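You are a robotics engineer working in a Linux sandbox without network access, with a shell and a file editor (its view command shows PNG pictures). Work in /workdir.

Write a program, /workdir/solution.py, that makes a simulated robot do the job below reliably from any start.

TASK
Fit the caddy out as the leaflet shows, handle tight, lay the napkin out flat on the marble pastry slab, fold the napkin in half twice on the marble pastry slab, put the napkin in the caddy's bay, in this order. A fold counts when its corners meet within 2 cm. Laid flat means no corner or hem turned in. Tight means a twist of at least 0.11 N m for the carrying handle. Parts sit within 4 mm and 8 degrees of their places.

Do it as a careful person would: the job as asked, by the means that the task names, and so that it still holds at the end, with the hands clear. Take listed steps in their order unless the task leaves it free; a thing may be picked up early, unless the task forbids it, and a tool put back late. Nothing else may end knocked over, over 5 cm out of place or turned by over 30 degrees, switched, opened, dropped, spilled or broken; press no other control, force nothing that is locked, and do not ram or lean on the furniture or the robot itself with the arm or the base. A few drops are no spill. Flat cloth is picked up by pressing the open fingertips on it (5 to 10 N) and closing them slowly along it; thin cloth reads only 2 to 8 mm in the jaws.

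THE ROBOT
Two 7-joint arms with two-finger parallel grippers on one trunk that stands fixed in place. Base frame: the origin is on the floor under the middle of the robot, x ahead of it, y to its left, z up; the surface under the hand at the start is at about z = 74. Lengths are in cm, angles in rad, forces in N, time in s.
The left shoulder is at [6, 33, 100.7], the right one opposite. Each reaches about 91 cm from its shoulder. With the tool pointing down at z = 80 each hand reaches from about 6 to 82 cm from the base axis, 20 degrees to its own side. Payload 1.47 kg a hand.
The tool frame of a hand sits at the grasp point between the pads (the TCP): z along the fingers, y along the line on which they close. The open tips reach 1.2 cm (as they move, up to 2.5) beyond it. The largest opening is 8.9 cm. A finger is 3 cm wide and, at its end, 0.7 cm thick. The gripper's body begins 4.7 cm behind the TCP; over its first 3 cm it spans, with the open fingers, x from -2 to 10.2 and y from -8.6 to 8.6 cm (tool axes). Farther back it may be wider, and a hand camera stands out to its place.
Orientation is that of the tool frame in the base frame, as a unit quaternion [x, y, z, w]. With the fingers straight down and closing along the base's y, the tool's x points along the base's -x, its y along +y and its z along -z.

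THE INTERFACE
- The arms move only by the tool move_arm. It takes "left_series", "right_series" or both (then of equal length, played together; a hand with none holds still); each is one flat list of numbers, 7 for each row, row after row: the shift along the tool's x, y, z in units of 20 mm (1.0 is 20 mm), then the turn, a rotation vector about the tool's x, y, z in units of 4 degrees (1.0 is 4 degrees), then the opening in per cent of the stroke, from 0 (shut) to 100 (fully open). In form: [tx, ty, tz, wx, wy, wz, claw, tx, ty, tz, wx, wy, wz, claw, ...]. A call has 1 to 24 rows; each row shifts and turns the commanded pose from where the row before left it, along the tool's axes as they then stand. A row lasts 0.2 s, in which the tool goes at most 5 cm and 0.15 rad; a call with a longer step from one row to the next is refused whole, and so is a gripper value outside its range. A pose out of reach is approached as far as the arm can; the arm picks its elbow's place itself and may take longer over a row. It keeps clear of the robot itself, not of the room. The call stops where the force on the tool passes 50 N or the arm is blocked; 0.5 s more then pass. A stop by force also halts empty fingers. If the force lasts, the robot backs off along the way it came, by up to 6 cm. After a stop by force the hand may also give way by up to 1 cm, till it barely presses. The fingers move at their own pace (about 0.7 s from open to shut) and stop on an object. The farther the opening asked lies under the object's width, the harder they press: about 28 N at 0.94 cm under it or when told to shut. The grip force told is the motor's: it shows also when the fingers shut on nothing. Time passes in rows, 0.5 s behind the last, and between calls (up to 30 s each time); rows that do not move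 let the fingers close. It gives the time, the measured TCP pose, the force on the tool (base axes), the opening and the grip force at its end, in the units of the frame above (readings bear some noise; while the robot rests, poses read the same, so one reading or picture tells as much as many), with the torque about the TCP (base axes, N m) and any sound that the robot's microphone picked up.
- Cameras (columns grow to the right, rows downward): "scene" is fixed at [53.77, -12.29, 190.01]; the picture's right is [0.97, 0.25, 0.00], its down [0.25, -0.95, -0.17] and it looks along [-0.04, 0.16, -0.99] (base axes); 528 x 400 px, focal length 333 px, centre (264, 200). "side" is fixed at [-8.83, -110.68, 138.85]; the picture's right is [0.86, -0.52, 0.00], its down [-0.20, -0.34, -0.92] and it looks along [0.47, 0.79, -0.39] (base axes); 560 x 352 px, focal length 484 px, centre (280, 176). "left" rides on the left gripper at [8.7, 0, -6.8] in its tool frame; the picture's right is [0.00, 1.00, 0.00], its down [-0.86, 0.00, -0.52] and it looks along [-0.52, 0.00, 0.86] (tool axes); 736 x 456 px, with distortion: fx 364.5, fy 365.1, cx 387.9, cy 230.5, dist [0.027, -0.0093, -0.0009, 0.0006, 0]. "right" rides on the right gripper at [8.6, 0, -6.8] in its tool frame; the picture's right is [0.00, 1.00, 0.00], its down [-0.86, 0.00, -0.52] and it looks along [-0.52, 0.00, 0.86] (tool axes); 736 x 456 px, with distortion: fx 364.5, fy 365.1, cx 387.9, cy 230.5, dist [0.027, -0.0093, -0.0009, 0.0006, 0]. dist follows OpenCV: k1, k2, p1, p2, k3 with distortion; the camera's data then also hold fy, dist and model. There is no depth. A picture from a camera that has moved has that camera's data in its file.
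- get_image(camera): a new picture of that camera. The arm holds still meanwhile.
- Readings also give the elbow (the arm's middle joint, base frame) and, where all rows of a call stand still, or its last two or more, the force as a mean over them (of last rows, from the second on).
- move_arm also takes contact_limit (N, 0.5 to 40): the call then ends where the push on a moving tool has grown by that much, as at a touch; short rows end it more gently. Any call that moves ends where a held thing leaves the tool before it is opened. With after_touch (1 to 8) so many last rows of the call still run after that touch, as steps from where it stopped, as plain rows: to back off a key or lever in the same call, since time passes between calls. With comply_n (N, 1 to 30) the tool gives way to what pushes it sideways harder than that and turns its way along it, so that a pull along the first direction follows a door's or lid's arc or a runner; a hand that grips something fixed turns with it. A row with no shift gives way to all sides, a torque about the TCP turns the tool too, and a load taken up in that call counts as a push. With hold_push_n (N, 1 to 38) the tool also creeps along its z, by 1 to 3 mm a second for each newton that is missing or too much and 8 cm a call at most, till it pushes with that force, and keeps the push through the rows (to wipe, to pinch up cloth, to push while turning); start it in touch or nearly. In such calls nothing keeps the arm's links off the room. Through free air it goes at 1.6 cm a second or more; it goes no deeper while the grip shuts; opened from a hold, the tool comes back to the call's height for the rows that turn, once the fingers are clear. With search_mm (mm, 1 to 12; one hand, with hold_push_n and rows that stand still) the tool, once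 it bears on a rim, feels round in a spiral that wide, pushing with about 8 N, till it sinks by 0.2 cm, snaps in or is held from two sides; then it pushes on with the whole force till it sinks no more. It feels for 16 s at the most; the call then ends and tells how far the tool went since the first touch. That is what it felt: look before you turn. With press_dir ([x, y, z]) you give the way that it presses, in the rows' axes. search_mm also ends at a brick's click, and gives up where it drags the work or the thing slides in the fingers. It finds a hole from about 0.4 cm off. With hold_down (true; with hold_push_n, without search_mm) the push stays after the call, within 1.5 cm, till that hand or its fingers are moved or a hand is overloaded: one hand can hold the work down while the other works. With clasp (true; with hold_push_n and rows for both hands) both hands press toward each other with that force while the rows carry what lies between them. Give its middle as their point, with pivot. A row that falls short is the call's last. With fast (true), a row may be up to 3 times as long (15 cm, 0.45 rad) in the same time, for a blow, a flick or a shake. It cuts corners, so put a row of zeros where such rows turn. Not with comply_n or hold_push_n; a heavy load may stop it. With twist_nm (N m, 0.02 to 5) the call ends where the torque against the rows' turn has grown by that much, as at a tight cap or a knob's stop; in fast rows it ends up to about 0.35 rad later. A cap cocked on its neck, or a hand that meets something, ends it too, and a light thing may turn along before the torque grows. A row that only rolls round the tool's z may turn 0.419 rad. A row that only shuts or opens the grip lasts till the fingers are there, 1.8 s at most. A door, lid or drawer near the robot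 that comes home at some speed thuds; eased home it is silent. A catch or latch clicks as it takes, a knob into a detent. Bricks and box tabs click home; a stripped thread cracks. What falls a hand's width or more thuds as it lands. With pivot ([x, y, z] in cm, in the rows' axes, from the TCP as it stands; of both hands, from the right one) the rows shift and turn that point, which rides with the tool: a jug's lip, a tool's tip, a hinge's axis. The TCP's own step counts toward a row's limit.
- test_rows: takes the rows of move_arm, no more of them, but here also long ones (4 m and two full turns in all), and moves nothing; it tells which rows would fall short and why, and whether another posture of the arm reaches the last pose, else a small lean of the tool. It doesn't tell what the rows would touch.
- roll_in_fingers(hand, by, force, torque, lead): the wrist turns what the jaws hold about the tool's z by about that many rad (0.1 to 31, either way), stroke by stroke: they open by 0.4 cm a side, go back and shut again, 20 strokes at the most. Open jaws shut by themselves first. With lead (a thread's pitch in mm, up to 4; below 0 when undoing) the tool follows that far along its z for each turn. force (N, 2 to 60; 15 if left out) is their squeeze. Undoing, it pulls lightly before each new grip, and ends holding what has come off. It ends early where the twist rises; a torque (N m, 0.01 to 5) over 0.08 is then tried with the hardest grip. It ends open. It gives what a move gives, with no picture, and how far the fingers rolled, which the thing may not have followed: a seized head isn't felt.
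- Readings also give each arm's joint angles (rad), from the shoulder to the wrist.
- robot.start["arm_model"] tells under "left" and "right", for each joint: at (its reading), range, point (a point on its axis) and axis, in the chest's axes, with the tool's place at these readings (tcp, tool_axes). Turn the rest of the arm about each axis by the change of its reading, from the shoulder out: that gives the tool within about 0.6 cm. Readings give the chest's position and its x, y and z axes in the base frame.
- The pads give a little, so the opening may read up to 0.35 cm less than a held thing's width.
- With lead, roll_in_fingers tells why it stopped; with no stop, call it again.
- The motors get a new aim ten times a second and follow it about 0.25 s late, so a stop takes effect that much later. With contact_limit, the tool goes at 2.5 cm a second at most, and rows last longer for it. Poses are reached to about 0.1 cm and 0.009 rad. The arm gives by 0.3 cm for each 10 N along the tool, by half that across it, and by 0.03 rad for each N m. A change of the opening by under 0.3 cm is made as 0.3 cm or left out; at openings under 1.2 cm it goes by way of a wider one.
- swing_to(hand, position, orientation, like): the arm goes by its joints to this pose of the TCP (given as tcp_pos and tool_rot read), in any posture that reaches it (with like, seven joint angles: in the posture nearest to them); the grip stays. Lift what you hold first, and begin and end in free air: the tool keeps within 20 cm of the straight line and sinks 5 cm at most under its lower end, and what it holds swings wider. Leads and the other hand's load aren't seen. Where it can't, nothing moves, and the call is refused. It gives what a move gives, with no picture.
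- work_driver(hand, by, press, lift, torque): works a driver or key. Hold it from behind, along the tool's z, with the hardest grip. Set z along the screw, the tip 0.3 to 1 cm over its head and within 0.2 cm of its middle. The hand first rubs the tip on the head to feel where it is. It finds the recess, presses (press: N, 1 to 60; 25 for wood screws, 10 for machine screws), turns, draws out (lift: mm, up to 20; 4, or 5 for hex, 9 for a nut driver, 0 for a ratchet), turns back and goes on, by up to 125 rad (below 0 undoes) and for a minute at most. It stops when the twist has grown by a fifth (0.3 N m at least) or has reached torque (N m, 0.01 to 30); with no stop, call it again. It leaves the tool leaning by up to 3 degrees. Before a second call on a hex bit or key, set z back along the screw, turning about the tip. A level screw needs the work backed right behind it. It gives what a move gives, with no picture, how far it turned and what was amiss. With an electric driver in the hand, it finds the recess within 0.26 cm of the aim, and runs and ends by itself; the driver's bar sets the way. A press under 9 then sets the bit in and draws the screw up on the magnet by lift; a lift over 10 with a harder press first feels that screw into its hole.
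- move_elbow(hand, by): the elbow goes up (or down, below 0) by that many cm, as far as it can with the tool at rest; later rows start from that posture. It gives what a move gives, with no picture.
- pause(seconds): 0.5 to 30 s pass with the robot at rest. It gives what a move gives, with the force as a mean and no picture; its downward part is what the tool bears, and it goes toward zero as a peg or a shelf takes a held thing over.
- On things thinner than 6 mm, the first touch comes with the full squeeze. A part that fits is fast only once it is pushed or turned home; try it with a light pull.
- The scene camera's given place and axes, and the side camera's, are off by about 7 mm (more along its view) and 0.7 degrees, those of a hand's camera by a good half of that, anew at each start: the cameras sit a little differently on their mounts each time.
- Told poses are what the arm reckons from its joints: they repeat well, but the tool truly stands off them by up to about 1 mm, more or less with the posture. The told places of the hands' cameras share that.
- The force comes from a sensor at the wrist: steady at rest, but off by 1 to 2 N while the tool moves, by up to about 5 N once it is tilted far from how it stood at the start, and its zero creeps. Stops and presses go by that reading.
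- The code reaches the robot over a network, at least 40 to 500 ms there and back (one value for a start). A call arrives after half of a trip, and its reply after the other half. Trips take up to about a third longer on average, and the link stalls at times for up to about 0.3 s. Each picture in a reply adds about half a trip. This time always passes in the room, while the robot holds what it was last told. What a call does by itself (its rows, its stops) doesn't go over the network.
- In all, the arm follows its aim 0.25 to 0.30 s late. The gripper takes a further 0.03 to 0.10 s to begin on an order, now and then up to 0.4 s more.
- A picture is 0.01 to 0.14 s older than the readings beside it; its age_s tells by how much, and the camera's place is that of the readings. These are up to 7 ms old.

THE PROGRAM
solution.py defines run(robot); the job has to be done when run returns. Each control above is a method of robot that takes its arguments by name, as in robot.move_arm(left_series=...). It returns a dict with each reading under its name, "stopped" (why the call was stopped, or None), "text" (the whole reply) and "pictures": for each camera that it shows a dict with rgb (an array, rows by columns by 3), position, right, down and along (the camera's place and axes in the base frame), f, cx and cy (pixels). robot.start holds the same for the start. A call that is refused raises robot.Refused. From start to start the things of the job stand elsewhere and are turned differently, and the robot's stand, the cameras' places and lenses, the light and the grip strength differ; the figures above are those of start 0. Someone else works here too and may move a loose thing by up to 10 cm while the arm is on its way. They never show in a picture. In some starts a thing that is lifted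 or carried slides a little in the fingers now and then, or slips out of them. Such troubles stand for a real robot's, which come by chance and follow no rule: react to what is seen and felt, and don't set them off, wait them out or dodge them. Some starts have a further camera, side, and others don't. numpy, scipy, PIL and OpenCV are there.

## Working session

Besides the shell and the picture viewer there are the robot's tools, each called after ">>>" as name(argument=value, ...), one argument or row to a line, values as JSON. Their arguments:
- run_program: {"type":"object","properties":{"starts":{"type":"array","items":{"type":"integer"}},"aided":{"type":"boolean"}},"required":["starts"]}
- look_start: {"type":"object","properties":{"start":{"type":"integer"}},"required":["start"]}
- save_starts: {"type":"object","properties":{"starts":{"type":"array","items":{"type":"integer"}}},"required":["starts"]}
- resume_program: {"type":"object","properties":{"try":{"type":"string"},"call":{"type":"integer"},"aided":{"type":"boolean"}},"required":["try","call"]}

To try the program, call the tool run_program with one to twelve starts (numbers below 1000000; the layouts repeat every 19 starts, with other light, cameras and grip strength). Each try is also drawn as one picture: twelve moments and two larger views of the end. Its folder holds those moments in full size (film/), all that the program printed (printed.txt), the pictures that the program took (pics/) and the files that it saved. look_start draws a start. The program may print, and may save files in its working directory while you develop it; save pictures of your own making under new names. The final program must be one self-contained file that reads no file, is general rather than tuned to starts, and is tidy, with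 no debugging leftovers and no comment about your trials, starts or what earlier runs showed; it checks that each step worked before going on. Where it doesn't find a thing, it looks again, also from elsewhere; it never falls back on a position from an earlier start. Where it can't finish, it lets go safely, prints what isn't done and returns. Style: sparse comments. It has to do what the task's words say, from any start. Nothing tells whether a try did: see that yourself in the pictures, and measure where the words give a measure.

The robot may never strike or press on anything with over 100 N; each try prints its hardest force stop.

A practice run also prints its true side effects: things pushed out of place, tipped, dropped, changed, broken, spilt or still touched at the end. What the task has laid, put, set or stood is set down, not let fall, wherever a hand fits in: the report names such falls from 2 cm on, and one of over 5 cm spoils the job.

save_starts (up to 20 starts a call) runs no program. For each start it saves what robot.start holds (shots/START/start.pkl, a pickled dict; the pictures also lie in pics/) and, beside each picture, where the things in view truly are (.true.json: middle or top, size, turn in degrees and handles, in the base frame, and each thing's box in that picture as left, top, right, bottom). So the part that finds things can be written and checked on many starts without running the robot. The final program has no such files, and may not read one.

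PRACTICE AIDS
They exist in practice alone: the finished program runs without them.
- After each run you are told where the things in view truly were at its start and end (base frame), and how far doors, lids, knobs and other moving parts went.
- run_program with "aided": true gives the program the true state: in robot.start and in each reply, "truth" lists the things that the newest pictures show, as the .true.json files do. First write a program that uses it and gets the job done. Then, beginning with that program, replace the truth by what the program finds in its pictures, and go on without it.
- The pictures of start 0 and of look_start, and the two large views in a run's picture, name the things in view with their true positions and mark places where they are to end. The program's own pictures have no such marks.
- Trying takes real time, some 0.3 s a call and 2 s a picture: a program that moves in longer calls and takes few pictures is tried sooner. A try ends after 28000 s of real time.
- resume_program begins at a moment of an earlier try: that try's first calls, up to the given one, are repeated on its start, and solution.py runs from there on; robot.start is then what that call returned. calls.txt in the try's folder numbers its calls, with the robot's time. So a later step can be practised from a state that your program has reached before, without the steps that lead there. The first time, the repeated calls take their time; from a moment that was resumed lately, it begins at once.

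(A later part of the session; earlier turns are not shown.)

```bash
cd /workdir && cat src/cloth_see.py src/main.py src/dbg.py src/dbgc.py src/exp7.py src/exp13.py
```

```text
# ---------------------------------------------------------------- seeing the napkin

SIDE = 33.0
PITCH = SIDE / 8
STRIPE = 0.75
CHECK = PITCH - STRIPE


def disc(radius):
    size = 2 * int(round(radius)) + 1
    return cv2.getStructuringElement(cv2.MORPH_ELLIPSE, (size, size))


def largest(mask):
    labels, _ = ndimage.label(mask)
    return ndimage.binary_fill_holes(labels == 1 + np.argmax(np.bincount(labels.ravel())[1:]))


def straight(points, hem, picked):
    """The line (normal, offset) through most of the picked points, which lie about along a hem."""
    along, inward = ((points - hem.ends.mean(0)) @ way for way in (hem.way, hem.inward))
    line = np.array([0, np.median(inward[picked]) if picked.sum() > 10 else 0])
    for _ in range(8 * (picked.sum() > 10)):
        line = np.polyfit(along, inward, 1, w=picked / np.hypot(1, (inward - np.polyval(line, along)) / 0.25))
    normal = hem.inward - line[0] * hem.way
    return np.array([*normal, normal @ hem.ends.mean(0) + line[1]])


def crossing(*lines):
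    return np.linalg.lstsq(np.array(lines)[:, :2], np.array(lines)[:, 2], rcond=None)[0]


class Hem:
    """A straight stretch of the napkin's own edge, with the cloth on its left."""

    def __init__(self, start, end):
        self.ends, self.length, self.way = np.array([start, end]), norm(end - start), unit(end - start)
        self.inward = across(self.way)
        self.checks, self.corner = [], [0.0, 0.0]


def edges_of(shape):
    corners = shape.corners()
    return [Hem(start, end) for start, end in zip(corners, np.roll(corners, -1, 0))]


class Cloth:
    """The napkin as pictures from above show it: outline, whole checks and hems."""

    def __init__(self, views, centre, z, slab):
        self.grid = grid = Grid(centre, 42, 0.125, z)
        self.rgb, self.seen = np.zeros(grid.shape + (3,), np.uint8), np.zeros(grid.shape, bool)
        for view in views:
            seen = view.sees(grid.points)
            self.rgb[seen], self.seen = view.sample(view.rgb, grid.points)[seen], self.seen | seen
        self.tone = greenness(self.rgb)
        sure = self.seen & (self.tone > 0.25)
        if sure.sum() * grid.step ** 2 < 30:
            raise Failed("the napkin is not in view")
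        green = (self.seen & (self.tone > 0.33 * np.median(self.tone[sure]))).astype(np.uint8)
        green = cv2.morphologyEx(green, cv2.MORPH_OPEN, disc(1))
        self.mask = self._with_border(largest(cv2.morphologyEx(green, cv2.MORPH_CLOSE, disc(1.1 / grid.step))), slab)
        self.green = (green > 0) & self.mask
        self.area = self.mask.sum() * grid.step ** 2
        self.centre = grid.xy[self.mask].mean(0)
        self.cut = grid.xy[ndimage.binary_dilation(self.mask, iterations=8) & ~self.seen]
        contour = max(cv2.findContours(self.mask.astype(np.uint8), cv2.RETR_EXTERNAL,
                                       cv2.CHAIN_APPROX_NONE)[0], key=len)
        self.outline = grid.place(contour[:, 0, ::-1])
        if cv2.contourArea(self.outline.astype(np.float32), oriented=True) < 0:
            self.outline = self.outline[::-1]
        self.checks = self._whole_checks()
        self.hems = self._hems()

    def _with_border(self, mask, slab):
        """Adds the pale stripes along the edge, which are yellower than marble and greener than wood."""
        logs = np.log(cv2.GaussianBlur(self.rgb.astype(np.float32), (0, 0), 1.0) + 4)
        away, on_slab, pale = ndimage.distance_transform_edt(~mask) * self.grid.step, slab.margin(self.grid.xy), mask.copy()
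        for ground, tint, rise in ((on_slab > 0.5, logs[..., 1] - logs[..., 2], 0.065), (on_slab < -0.5, self.tone, 0.15)):
            ring = (ground & self.seen & (away > 1.3) & (away < 3)).astype(np.float32)
            weight = cv2.GaussianBlur(ring, (0, 0), 12)
            beside = cv2.GaussianBlur(tint * ring, (0, 0), 12) / (weight + 1e-6)
            pale |= ground & self.seen & (away < 1.1) & (weight > 0.01) & (tint > beside + rise)
        return largest(mask | cv2.morphologyEx(pale.astype(np.uint8), cv2.MORPH_OPEN, disc(2)))

    @cached_property
    def shape(self):
        """The rectangle that fits the outline best."""
        centre, size, angle = cv2.minAreaRect(self.outline.astype(np.float32))
        rect = Rect(centre, math.radians(angle), size)
        for _ in range(3):
            local = rect.local(self.outline)
            axis = np.argmin(rect.size / 2 - abs(local), 1)
            sides = [local[(axis == i) & (sign * local[:, i] > 0)] for i in (0, 1) for sign in (-1, 1)]
            if min(map(len, sides)) < 10:
                break
            spread = np.concatenate([(side - side.mean(0)) @ (1, 1j) * (1j if i < 2 else 1) for i, side in enumerate(sides)])
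            low, high = np.reshape([np.median(side[:, i // 2]) for i, side in enumerate(sides)], (2, 2)).T
            rect = Rect(rect.world((low + high) / 2), rect.angle + np.angle((spread ** 2).sum()) / 2, high - low)
        return rect

    @cached_property
    def corners(self):
        """Where the straight lines along the outline's four sides cross."""
        lines = [straight(self.outline, edge, (abs((self.outline - edge.ends.mean(0)) @ edge.way) < edge.length / 2 - 1.5)
                          & ((self.outline - edge.ends[0]) @ edge.inward < 4)) for edge in edges_of(self.shape)]
        return np.array([crossing(lines[index - 1], line) for index, line in enumerate(lines)])

    @cached_property
    def edges(self):
        return [Hem(start, end) for start, end in zip(self.corners, np.roll(self.corners, -1, 0))]

    @cached_property
    def dents(self):
        """Where the outline falls short of a whole napkin's, as (depth, place on the outline, way out)."""
        dents = []
        for index, edge in enumerate(self.edges):
            before, after = self.edges[index - 1], self.edges[index - 3]
            out = -unit(edge.inward + before.inward)
            near = self.outline[np.argmin(np.linalg.norm(self.outline - edge.ends[0], axis=1))]
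            gap = norm(near - edge.ends[0])
            dents.append((gap, near, out if gap < 1.5 else unit(out + unit(edge.ends[0] - near))))
            along, inward = ((self.outline - edge.ends[0]) @ way for way in (edge.way, edge.inward))
            for share in (0.27, 0.73):
                notch = inward * ((inward < 8) & (abs(along - share * edge.length) < 0.23 * edge.length)
                                  & (np.minimum(along, edge.length - along) > 2 + 1.5 * inward))
                short = SIDE - before.length - share * (after.length - before.length)
                place = self.outline[np.argmax(notch)] if notch.max() > short else edge.ends[0] + share * edge.length * edge.way
                dents.append((max(notch.max(), short), place, -edge.inward))
        return dents

    def covers(self, xy):
        return self.grid.read(self.mask, xy) > 0.5

    def top_corner(self, index):
        """The top layer's corner near that of the outline, found by its checks, and how well these match."""
        step, ways = self.grid.step, np.array([self.edges[index].way, -self.edges[index - 1].way])
        span, reach = np.arange(0, 2 * PITCH, step), np.arange(-1.4, 3.4 + 2 * PITCH, step)
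        checks = cv2.GaussianBlur(np.outer(*[span % PITCH < CHECK] * 2).astype(np.float32), (0, 0), 1.5)
        matches = []
        for spins in itertools.product(np.linspace(-0.15, 0.15, 7), repeat=2):
            axes = np.array([ray(bearing(way) + spin) for way, spin in zip(ways, spins)])
            patch = self.grid.read(self.green, self.corners[index] + lattice(reach, reach) @ axes).reshape(len(reach), -1)
            match = cv2.matchTemplate(cv2.GaussianBlur(patch, (0, 0), 1.5), checks, cv2.TM_CCOEFF_NORMED)
            merit = match - 0.045 * step * np.indices(match.shape).sum(0)
            cell = np.unravel_index(np.argmax(merit), merit.shape)
            matches.append((merit[cell], match[cell], self.corners[index] + reach[list(cell)] @ axes, axes))
        _, match, corner, axes = max(matches, key=lambda found: found[0])
        beyond = lattice((-0.5, -0.35), np.linspace(0.4, 3, 8))
        striped = [self.grid.read(self.mask & ~self.green, corner + strip @ axes).mean() > 0.6 for strip in (beyond, beyond[:, ::-1])]
        whole = self.grid.read(self.green, corner + lattice(*[np.linspace(0.4, 3, 8)] * 2) @ axes).mean()
        return corner - STRIPE * np.array(striped) @ axes, match * whole

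    def _whole_checks(self):
        checks = []
        labels, _ = ndimage.label(self.green)
        for index, box in enumerate(ndimage.find_objects(labels), 1):
            xy = self.grid.xy[box][labels[box] == index]
            area = len(xy) * self.grid.step ** 2
            if not 0.72 * CHECK ** 2 < area < 1.3 * CHECK ** 2:
                continue
            centre = xy.mean(0)
            angle = (np.angle(np.sum(((xy - centre) @ [1, 1j]) ** 4)) + np.pi) / 4
            local = (xy - centre) @ np.array([ray(angle), across(ray(angle))]).T
            sides = np.ptp(local, axis=0)
            if area > 0.86 * sides.prod() and np.all(abs(sides - CHECK) < 0.65):
                checks.append((centre, angle))
        return checks

    def _hems(self):
        hems = []
        probe = np.array([(out, side) for out in (1.5, 2.2, 2.9) for side in (-1.1, 0, 1.1)])
        for (centre, angle), quarter in itertools.product(self.checks, range(4)):
            out = ray(angle + quarter * np.pi / 2)
            edge = centre + out * CHECK / 2
            beyond = edge + probe @ np.array([out, across(out)])
            if self.covers(beyond).any() or self.grid.read(self.seen, beyond).min() < 0.5:
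                continue
            found = Hem(*self._follow(self.outline[np.argmin(np.linalg.norm(self.outline - edge, axis=1))], across(out)))
            if abs(found.way @ out) > 0.13 or not -0.5 < (edge - found.ends[0]) @ found.inward < STRIPE + 0.5:
                continue
            for hem in hems:
                if np.linalg.norm(hem.ends - found.ends, axis=1).max() < 2.5:
                    break
            else:
                hems.append(hem := found)
            hem.checks.append(centre)
        for hem, other, end in itertools.product(hems, hems, (0, 1)):
            if abs(other.way @ hem.way) < 0.25 and norm(other.ends[1 - end] - hem.ends[end]) < 2.6:
                reach = (other.ends[0] - hem.ends[0]) @ other.inward / (hem.way @ other.inward)
                gap = np.linalg.norm(self.outline - hem.ends[0] - reach * hem.way, axis=1).min()
                hem.corner[end] = 1.0 if gap < 0.55 else 0.5
        return [hem for hem in hems if len(hem.checks) > 1 or any(hem.corner)]

    def tips(self):
        """Jutting points of the outline as (likeness to a true corner, place, way out), best first."""
        steps = np.linalg.norm(np.diff(self.outline, axis=0, append=self.outline[:1]), axis=1)
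        run = np.cumsum(steps) - steps

        def outline_at(offset):
            return np.stack([np.interp(run + offset, run, xy, period=steps.sum()) for xy in self.outline.T], -1)

        arms = [(outline_at(5.0 * side) - outline_at(0.5 * side)) @ [1, 1j] for side in (-1, 1)]
        bend = np.angle(-arms[1] / arms[0])
        slope = np.gradient(cv2.GaussianBlur(self.tone, (0, 0), 1.0))
        slope = (slope[0] + 1j * slope[1]) * ndimage.binary_erosion(self.mask, iterations=6)
        weave = slope ** 4 / (abs(slope) ** 2 + 1e-9)
        tips = []
        for i in np.flatnonzero((bend > 0.6) & (bend == ndimage.maximum_filter1d(bend, 41, mode="wrap"))):
            out = np.angle(-sum(arm[i] / abs(arm[i]) for arm in arms))
            near = np.linalg.norm(self.grid.xy - self.outline[i], axis=-1) < 8.0
            grain = weave[near].sum() / (abs(weave[near]).sum() + 1e-9)
            square = np.mean([np.real(grain * np.conj(arm[i] / abs(arm[i])) ** 4) for arm in arms])
            tips.append((square - 0.6 * abs(bend[i] - np.pi / 2), self.outline[i], ray(out)))
        return sorted(tips, key=lambda tip: -tip[0])

    def _follow(self, point, way):
        """The ends of the straight run of the outline through a point."""
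        count = len(self.outline)
        middle = int(np.argmin(np.linalg.norm(self.outline - point, axis=1)))
        ring = np.roll(self.outline, count // 2 - middle, axis=0)
        for tolerance in (0.7, 0.9, 1.0):
            off = np.flatnonzero(abs((ring - point) @ across(way)) > tolerance)
            first = off[off < count // 2].max(initial=-1) + 1
            run = ring[first:off[off > count // 2].min(initial=count)]
            along = (run - point) @ way
            core = run[(along > along.min() + 0.8) & (along < along.max() - 0.8)]
            if len(core) > 20:
                point, fitted = core.mean(0), np.linalg.svd(core - core.mean(0), full_matrices=False)[2][0]
                way = fitted * np.sign(fitted @ way)
        along, off = (run - point) @ way, (run - point) @ across(way)
        ends = []
        for limit, sign in ((along.min(), 1), (along.max(), -1)):
            near = abs(along - limit - 2.0 * sign) < 1.0
            ends.append(point + limit * way + (np.median(off[near]) if near.any() else 0) * across(way))
        return ends


def trailing_hem(views, seam, z, slab):
    """The hem that lies along the seam's y axis while the rest hangs, and how far it is from lying flat."""
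    points = [np.zeros((0, 2))]
    for view in views:
        with suppress(Failed):
            cloth = Cloth([view], seam.centre, z, slab)
            points.append(cloth.outline[cloth.grid.read(ndimage.binary_erosion(cloth.seen, iterations=8), cloth.outline) > 0.5])
    points = np.concatenate(points)
    ahead, aside = seam.local(points).T
    right, front, left, _ = edges_of(Rect(seam.world((-SIDE / 2, 0)), seam.angle, (SIDE, SIDE)))
    ends = []
    for sign, side in ((-1, right), (1, left)):
        line = straight(points, front, (ahead > -5) & (abs(sign * aside - 10.5) < 4))
        ends.append(crossing(line, straight(points, side, (sign * aside > 11) & (abs(points @ line[:2] - line[2] - 3.5) < 2.5))))
    hem, middle = Hem(*ends), points[(ahead > -5) & (abs(aside) < 12)]
    if len(middle) < 50:
        return front, np.inf
    return hem, max(np.percentile(abs((middle - ends[0]) @ hem.inward), 85), abs(hem.length - SIDE),
                    *(np.linalg.norm(points - end, axis=1).min() for end in ends))
# ---------------------------------------------------------------- the job

def run(robot):
    rig = Rig(robot)
    room = Room(rig)
    to_do = ["fit the caddy out", "lay out, fold and stow the napkin", "look the caddy over"]
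    try:
        slab, views = survey(rig, room)
        fitter = Fitter(rig, room, slab, views)
        for step in (fitter.fit_out, Napkin(rig, room, slab, fitter).do, fitter.fit_out):
            step()
            to_do.pop(0)
    except (Failed, Halted) as trouble:
        print(f"Stopped: {trouble}. Not done: {'; '.join(to_do)}.")
    for hand in HANDS:
        with suppress(Halted):
            room.park(hand)
import pickle, time, traceback
T0 = time.time(); LOG = open('log.txt', 'w')
def fmt(x):
    if isinstance(x, (np.ndarray, float, np.floating)): return np.round(x, 2).tolist()
    if isinstance(x, (tuple, list)): return [fmt(y) for y in x]
    if isinstance(x, dict): return {k: fmt(y) for k, y in x.items() if k not in ('box', 'size', 'name')}
    return x
def log(rig, *a):
    print('[%.0f/%.0f]' % (rig.state['time_s'], time.time() - T0), *[fmt(x) for x in a], file=LOG, flush=True)
TRUTH = {}
NPIC = [0]
def err(name, place):
    o = TRUTH.get({'handle': 'carrying handle', 'lid': 'mustard pot lid'}.get(name, name))
    return o and (place.along(SHAPES[name].height / 2) - o['centre'], o['tilt'])
def picture(self, camera):
    reply = self.robot.get_image(camera=camera)
    picture = reply["pictures"][camera]
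    for o in reply.get('truth') or []: TRUTH[o['name']] = o
    args = (camera, self.pose(camera), self.width(camera)) if camera in HANDS else ()
    NPIC[0] += 1
    pic = dict(picture); pic['rgb'] = cv2.imencode('.png', np.asarray(pic['rgb']))[1]
    pickle.dump(dict(picture=pic, args=args, mount=self.mount.get(camera), white=self.white.get(camera), table=self.table, truth=reply.get('truth'), time=self.state['time_s']), open('view_%03d_%s.pkl' % (NPIC[0], camera), 'wb'))
    return picture
Rig.picture = picture
_call = Rig.call
def call(self, name, **kw):
    try: return _call(self, name, **kw)
    finally:
        for line in self.state['text'].split('\n'):
            if 'out of reach' in line or 'sound' in line or 'clear of' in line or ('stop' in line and 'as was asked' not in line and 'so far' not in line): log(self, '  !', line[:200], *[np.round(self.state[h + '_joint angles'], 1) for h in HANDS if 'reach' in line])
Rig.call = call
def _hinit(self, *a):
    Exception.__init__(self, *a); print('   HALTED', str(a)[:150], file=LOG, flush=True)
Halted.__init__ = _hinit
_look = Napkin.look
def look(self):
    cloth = _look(self); n = TRUTH.get('napkin')
    extra = ()
    if n:
        q = np.array(n['own_corners']); d = sorted(norm(a - b) for a, b in itertools.combinations(q, 2))
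        extra = 'open', n['lies_open'], 'top', n.get('top_z'), 'gaps', np.round(d, 1), 'z', np.round(q[:, 2] - 74, 1)
        if self.spines:
            w = self.spines[-1]; extra += 'local', np.round(Rect(q.mean(0), bearing(w)).local(q), 1)
    log(self.rig, 'LOOK', NPIC[0], *extra, 'area', cloth.area / SIDE ** 2, 'size', cloth.shape.size, 'edges', [e.length for e in cloth.edges], 'dents', np.round([d[0] for d in cloth.dents][::3 if self.spines else 1], 1), 'cut', len(cloth.cut), 'hems', [(round(h.length), sum(h.corner)) for h in cloth.hems])
    return cloth
Napkin.look = look
def log_plan(self, plan, options, t):
    if not plan: return log(self.rig, 'NO PLAN', [(round(w), h.kind) for w, h in options])
    hold, path, st = plan
    log(self.rig, 'LAY', hold.kind, hold.frame.centre, round(np.degrees(hold.frame.angle)), 2 * hold.points[0, 1], 'sense', hold.sense, list(st[0]), 'to', path[-1][0].centre - self.slab.centre, round(np.degrees(wrap(path[-1][0].angle + np.pi * (hold.sense < 0)))),
        'lean', [norm(split(r)[0]) for _, r in st[0].values()], [norm(split(r)[0]) for _, r in st[-1].values()], 'best', max((round(w), h.kind) for w, h in options), 'tag', hold.tag, 'q1', [round(self.rig.state[h + '_joint angles'][0], 1) for h in HANDS], 'cpu', time.process_time() - t, 'tests', TESTS[:]); TESTS.clear()
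TESTS = []
_possible = Rig.possible
def possible(self, stations):
    ok = _possible(self, stations); TESTS.append(ok and 1 or LAST[0]); return ok
Rig.possible = possible
LAST = ['']
def spy(robot):
    inner = robot.test_rows
    def test_rows(**k):
        try: r = inner(**k)
        except robot.Refused as e:
            print('test refused', e, file=LOG, flush=True); raise
        LAST[0] = r['text'].replace(' hand would fall short:', '').replace('the arm would meet', '')[:50]; return r
    robot.test_rows = test_rows
def setup(robot):
    rig = Rig(robot); room = Room(rig)
    for o in robot.start.get('truth', []): TRUTH[o['name']] = o
    slab, views = survey(rig, room)
    fitter = Fitter(rig, room, slab, views)
    for name, shape in SHAPES.items():
        fitter.seated.add(name); fitter.note(name, fitter.seat(name))
        o = TRUTH.get({'handle': 'carrying handle', 'lid': 'mustard pot lid'}.get(name, name))
        if o: room.add('loose ' + name, Rect(o['centre'], 0), o['centre'][2] + shape.height / 2, shape.radius)
    return rig, room, slab, fitter

def run(robot):
    try:
        try: spy(robot)
        except Exception: pass
        rig, room, slab, fitter = setup(robot)
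        Napkin(rig, room, slab, fitter).do()
    except Exception:
        print(traceback.format_exc(), file=LOG, flush=True)

def corners_now(self):
    return np.array(TRUTH['napkin']['own_corners'])
def seen_gap(self, cloth, index, est, corners, match):
    if 'napkin' not in TRUTH: return log(self.rig, 'GAP', NPIC[0], len(self.spines), est, est)
    q = corners_now(self); place = cloth.corners[index]; R = np.array([cloth.edges[index].way, -cloth.edges[index - 1].way])
    if abs(R[0] @ self.spines[-1]) < 0.7: R = R[::-1]
    q = q[np.argsort(np.linalg.norm(q[:, :2] - place, axis=1))[:2 * len(self.spines)]]; q = q[np.argsort(-q[:, 2])]
    gap = max(norm(a - b) for a, b in itertools.combinations(q, 2))
    log(self.rig, 'GAP', NPIC[0], len(self.spines), gap, est, 'm', match, 'doubt', self.doubt, 'seen', np.round((np.array(corners) - place) @ R.T, 1), 'q', np.round(at((q[:, :2] - place) @ R.T, q[:, 2] - 74), 1))
Napkin.seen_gap = seen_gap
ORDER = [None]
def seen_hem(self, seam):
    if 'napkin' not in TRUTH: return
    q = corners_now(self); order = np.argsort(q[:, 2]); local = seam.local(q)
    ORDER[0] = [i for pair in (order[:2], order[2:]) for i in sorted(pair, key=lambda i: local[i, 1])]
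    log(self.rig, 'HEM', NPIC[0], seam.centre, np.degrees(seam.angle), np.round(at(local, q[:, 2] - 74)[ORDER[0]], 1))
Napkin.seen_hem = seen_hem
def released(self, hold, frame):
    if hold.kind in ('half', 'fold') and 'napkin' in TRUTH:
        self.rig.picture('right'); q = corners_now(self)
        local = at(Rect(frame.world((hold.sense * hold.depth, 0)), frame.angle + np.pi * (hold.sense < 0)).local(q), q[:, 2] - 74)
        local = local[ORDER[0]] if ORDER[0] is not None else local
        log(self.rig, 'RELEASED', NPIC[0], hold.kind, hold.sense, hold.tag[0], np.round(local, 1))
Napkin.released = released
_advance = Napkin.advance
def advance(self, cloth):
    t = self.rig.state['time_s']
    if t > CAP + 90 * len(self.spines): raise Failed('time cap')
    return _advance(self, cloth)
Napkin.advance = advance
CAP = 640
```

```bash
cd /workdir && sed -n 240,316p src/cloth_do.py; cat q2.py; cat sm.py
```

```text
            merit = (np.sqrt(np.clip(room, 0, ample)) - 0.2 * spin
                     - 0.1 * np.linalg.norm(places - self.rig.shoulder["left"][:2], axis=1))
            merit[room < 0] = -np.inf
            for _ in range(10 if exact else 4):
                best = np.argmax(merit)
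                if merit[best] > -np.inf:
                    goal = Rect(centres[best], angle)
                    ease = max(min(self.ease(*goal.world(pair)) for pair in pairs) for pairs in hold.needs)
                    yield 6 + merit[best] + max(ease, -5), goal
                merit[np.linalg.norm(places - places[best], axis=1) < (1.8 if exact else 3.0)] = -np.inf

    def lays(self, hold):
        """Paths that hang the napkin up and draw it out on the slab."""
        return [(merit, self.drawn_out(hold, goal)) for merit, goal in self.goals(hold)]

    def hung_up(self, hold, frame, height):
        """The path that takes the hold to a height over the table at `frame`."""
        source = self.floor(hold.frame.centre)
        over = source > self.rig.table
        shift, spin = frame.centre - hold.frame.centre, wrap(frame.angle - hold.frame.angle)
        return [(Rect(hold.frame.centre + ramp(t, 0.4 * over, 1) * shift, hold.frame.angle + ramp(t, 0.33, 1) * spin),
                 source + (self.rig.table + height + 4 * over - source) * ramp(t, 0, 0.6 - 0.2 * over), t)
                for t in np.linspace(0, 1, 11)[1:]]

    def along(self, goal, points):
        """A path from (distance ahead of the goal, height, key)."""
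        return [(Rect(goal.world((ahead, 0)), goal.angle), self.rig.table + height, key) for ahead, height, key in points]

    def drawn_out(self, hold, goal):
        run, top = hold.hang + 5, hold.hang + 2
        slope = np.array([(0, 3.2), (3, 4.2), (hold.hang - 4, hold.hang - 3), (run, top)]).T
        points = [(-hold.sense * left, np.interp(left, *slope), 2 - left / run)
                  for left in np.linspace(run, 0, math.ceil(run / 3) + 1)[1:]]
        return self.hung_up(hold, Rect(goal.world((-hold.sense * run, 0)), goal.angle), top) + self.along(goal, points)

    def halvings(self, hold):
        """Paths that hang the napkin up, lay its lower half down turned over, and bring the held half back over it."""
        length, radius = SIDE - hold.depth, SIDE / 2 - hold.depth
        points = [(-1, length - 0.5, 1.2), (-5.5, length - 3, 1.4), (-12, length - 9.5, 1.6), (-18.5, length - 16, 1.8),
                  (-22.5, length - 17, 2), (-SIDE / 2, 0.93 * radius, 2.6)]
        points += [(0.93 * radius * math.cos(angle) - SIDE / 2, 0.93 * radius * math.sin(angle), key)
                   for angle, key in ((1.25, 3), (0.95, 3.3), (0.65, 3.6))]
        points = [(ahead + hold.depth, height, key) for ahead, height, key in points]
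        points += [(-0.8, 3.8, 3.8), (0, 2.5, 4)]
        for angle, place in itertools.product(self.slab.angle + np.array([0, np.pi]),
                                              self.slab.world(lattice(np.arange(-10, 11, 4), (-2, 0, 2)))):
            spin, goal = abs(wrap(angle - hold.frame.angle)), Rect(place + (SIDE / 4 - hold.depth) * ray(angle), angle)
            swept = at(goal.world(lattice(hold.depth + np.linspace(-18, 3, 6), np.linspace(-17.5, 17.5, 8))), self.rig.table)
            room = min(self.slab.margin(swept).min(), self.room.distance(swept).min() - 0.1, -self.caddy.margin(swept).max() - 1.5)
            if spin < 1.9 and room > 0:
                hanging = Rect(goal.world((hold.depth + 3.5, 0)), angle)
                yield (math.sqrt(min(room, 4)) - 0.2 * spin - 0.08 * abs(place[0] - 47) + 0.05 * place[1],
                       self.hung_up(hold, hanging, length + 2) + self.along(goal, points))

    def arc(self, hold, edge, short):
        """The path that carries the held edge over and lays it on the given one."""
        shift = edge.ends.mean(0) + (hold.depth + short) * edge.inward - hold.frame.centre
        path, spin = [], wrap(bearing(edge.inward) - hold.frame.angle)
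        for t in np.arange(1, 13) / 12:
            height = (14.5 - 0.7 * hold.depth) * (0.7 * (1 - abs(2 * t - 1)) + 0.3 * abs(math.sin(np.pi * t)) ** 0.7)
            height = height if t <= 0.5 else (1.8 if hold.by_faces else 2.5) + 0.82 * height
            path.append((Rect(hold.frame.centre + t * shift, hold.frame.angle + t * spin), self.rig.table + height, 4 * t))
        return [(0, path)]

    def trailing(self, hold, centre, bearings):
        """Paths that hang the packet up and let it trail down at a place, in one of these directions."""
        source, floor = self.floor(hold.frame.centre), self.floor(centre)
        lift = [(Rect(hold.frame.world((-back, 0)), hold.frame.angle), source + height, key)
                for back, height, key in ((2, 7, 1), (7, 13, 1.4), (11, 16, 1.7))]
        for bearing_, cruise in itertools.product(bearings, (23, 33)):
            way, angle = ray(bearing_), bearing_ + np.pi * (hold.sense < 0)
            start, spin = lift[-1][0].centre, wrap(angle - hold.frame.angle)
            end = centre - 16 * way
            flight = [(Rect(start + t * (end - start), hold.frame.angle + t * spin), self.rig.table + cruise, 2 + t)
                      for t in np.linspace(0, 1, 9)]
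            lowest = np.array([at(frame.world([(0, -8), (0, 0), (0, 8)]), z - 16) for frame, z, _ in flight])
            descent = [(Rect(centre + (ahead + 1.6 - hold.depth) * way, angle), floor + height, key) for ahead, height, key in
"""per corner: flat state before each K fold, and what became of it"""
import sys,glob,re,ast,pickle,itertools
from lv import *
ns=lib('core','survey','cloth_see'); globals().update(ns)
def Q(d,k):
    p=pickle.load(open(glob.glob(f'{d}/view_{k:03d}_*.pkl')[0],'rb')); T={o['name']:o for o in p['truth']}
    return np.array(T['napkin']['own_corners']) if 'napkin' in T else None
def folds(run):
    for d in sorted(glob.glob(f'runs/{run}_start*'),key=lambda d:int(d.split('start')[1])):
        L=open(d+'/log.txt').read().split('\n'); hist=''
        for i,l in enumerate(L):
            if '] LOOK' in l: look=int(l.split()[2]); dents=ast.literal_eval(re.search(r'dents (\[.*?\])',l)[1])
            if '] LAY' in l and l.split()[2] in('hem','part','chord','tip'): hist+=l.split()[2][0]+('+' if 'sense 1' in l else '-')
            if '] LAY half' in l:
                nxt=[m for m in L[i+1:i+30]]; j=next((k for k,m in enumerate(nxt) if '] LOOK' in m),None)
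                if j is None or not any('] HEM' in m for m in nxt[:j]): continue
                hem=next(m for m in nxt if '] HEM' in m); flaw=next((m for m in nxt if '] SEAM' in m),'?').split()[-1]
                yield d,look,dents,int(hem.split()[2]),int(nxt[j].split()[2]),flaw,hist[-8:],hem
if __name__=='__main__':
  for run in sys.argv[1:]:
    for d,look,dents,kh,ka,flaw,hist,hem in folds(run):
        a,b,c=Q(d,look),Q(d,kh),Q(d,ka)
        if b is None: b=Q(d,kh-1)
        if a is None or b is None or c is None: continue
        o=np.argsort(b[:,2]); lo,hi=o[:2],o[2:]
        hi=sorted(hi,key=lambda j:norm(c[j]-c[lo[0]]))
        print(d[5:],'#%d'%look,hist.ljust(8),'trail z',(a[lo,2]-74).round(1),'w %.1f'%norm(a[lo[0],:2]-a[lo[1],:2]),'> #%d z'%kh,(b[lo,2]-74).round(1),'w %.1f'%norm(b[lo[0],:2]-b[lo[1],:2]),'F',flaw,'> z',(c[lo,2]-74).round(1),'w %.1f'%norm(c[lo[0],:2]-c[lo[1],:2]),
          '| held z',(a[hi,2]-74).round(1),'> z',(c[hi,2]-74).round(1),'w %.1f'%norm(c[hi[0],:2]-c[hi[1],:2]),'gaps',np.linalg.norm(c[lo]-c[hi],axis=1).round(1))
import sys,glob,re,ast
run=sys.argv[1]
V={(6.2,4.0):'U'}
for d in sorted(glob.glob(f'runs/{run}_start*'),key=lambda d:int(d.split('start')[1])):
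    if len(sys.argv)>2 and d.split('start')[1] not in sys.argv[2:]: continue
    cur=''; on=False
    for l in open(d+'/log.txt'):
        m=re.match(r'\[(\d+)/(\d+)\] (.*)',l)
        if not m: continue
        t=m.group(3)
        if t.startswith('LOOK'):
            on=True; op=re.search(r'open (\S+)',t); ar=re.search(r'area (\S+)',t)[1]; op=op[1] if op else ar
            dn=ast.literal_eval(re.search(r'dents (\[.*?\])',t)[1])
            cur+=f' #{t.split()[1]}={round(100*float(op))}'+(f'd{max(dn):.1f}' if float(ar)>0.83 else '')
        elif not on: continue
        elif t.startswith('STAGE'):
            if t.split()[1]!='0': cur+=' S'+t.split()[1]
        elif t.startswith('LAY'):
            k=t.split()[1]; tag=ast.literal_eval(re.search(r'tag (\[.*?\])',t)[1]); W=[]
            cur+=' '+('s'+str(t.count("'left'")+t.count("'right'")) if k=='stroke' else k+('+' if 'sense 1' in t else '-')+(V.get(tuple(tag[:2]),'') if k in('hem','part','half') else ''))
        elif t.startswith('widths'):
            w=[float(x) for x in t[8:-1].split(',')]
            if min(w)<=0.06: cur+='x%d'%len(W)
            W.append(w)
        elif t.startswith('GAP'): cur+=' G'+t.split()[3][:3]+'/'+t.split()[4][:3]
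        elif t.startswith('SEAM'): cur+=' F'+t.split()[-1]
        elif t.startswith('TAUT'): cur+='[%s%.0f>%.0f]'%(t.split()[1][0],float(t.split()[2]),float(t.split()[3]))
        elif 'out of reach' in t: cur+='!'
        elif t.startswith('HALT'): cur+=' HALT'
        elif t.startswith('NO'): cur+=' NOPLAN'
    if cur: print(d.split('start')[1]+':',cur)
```

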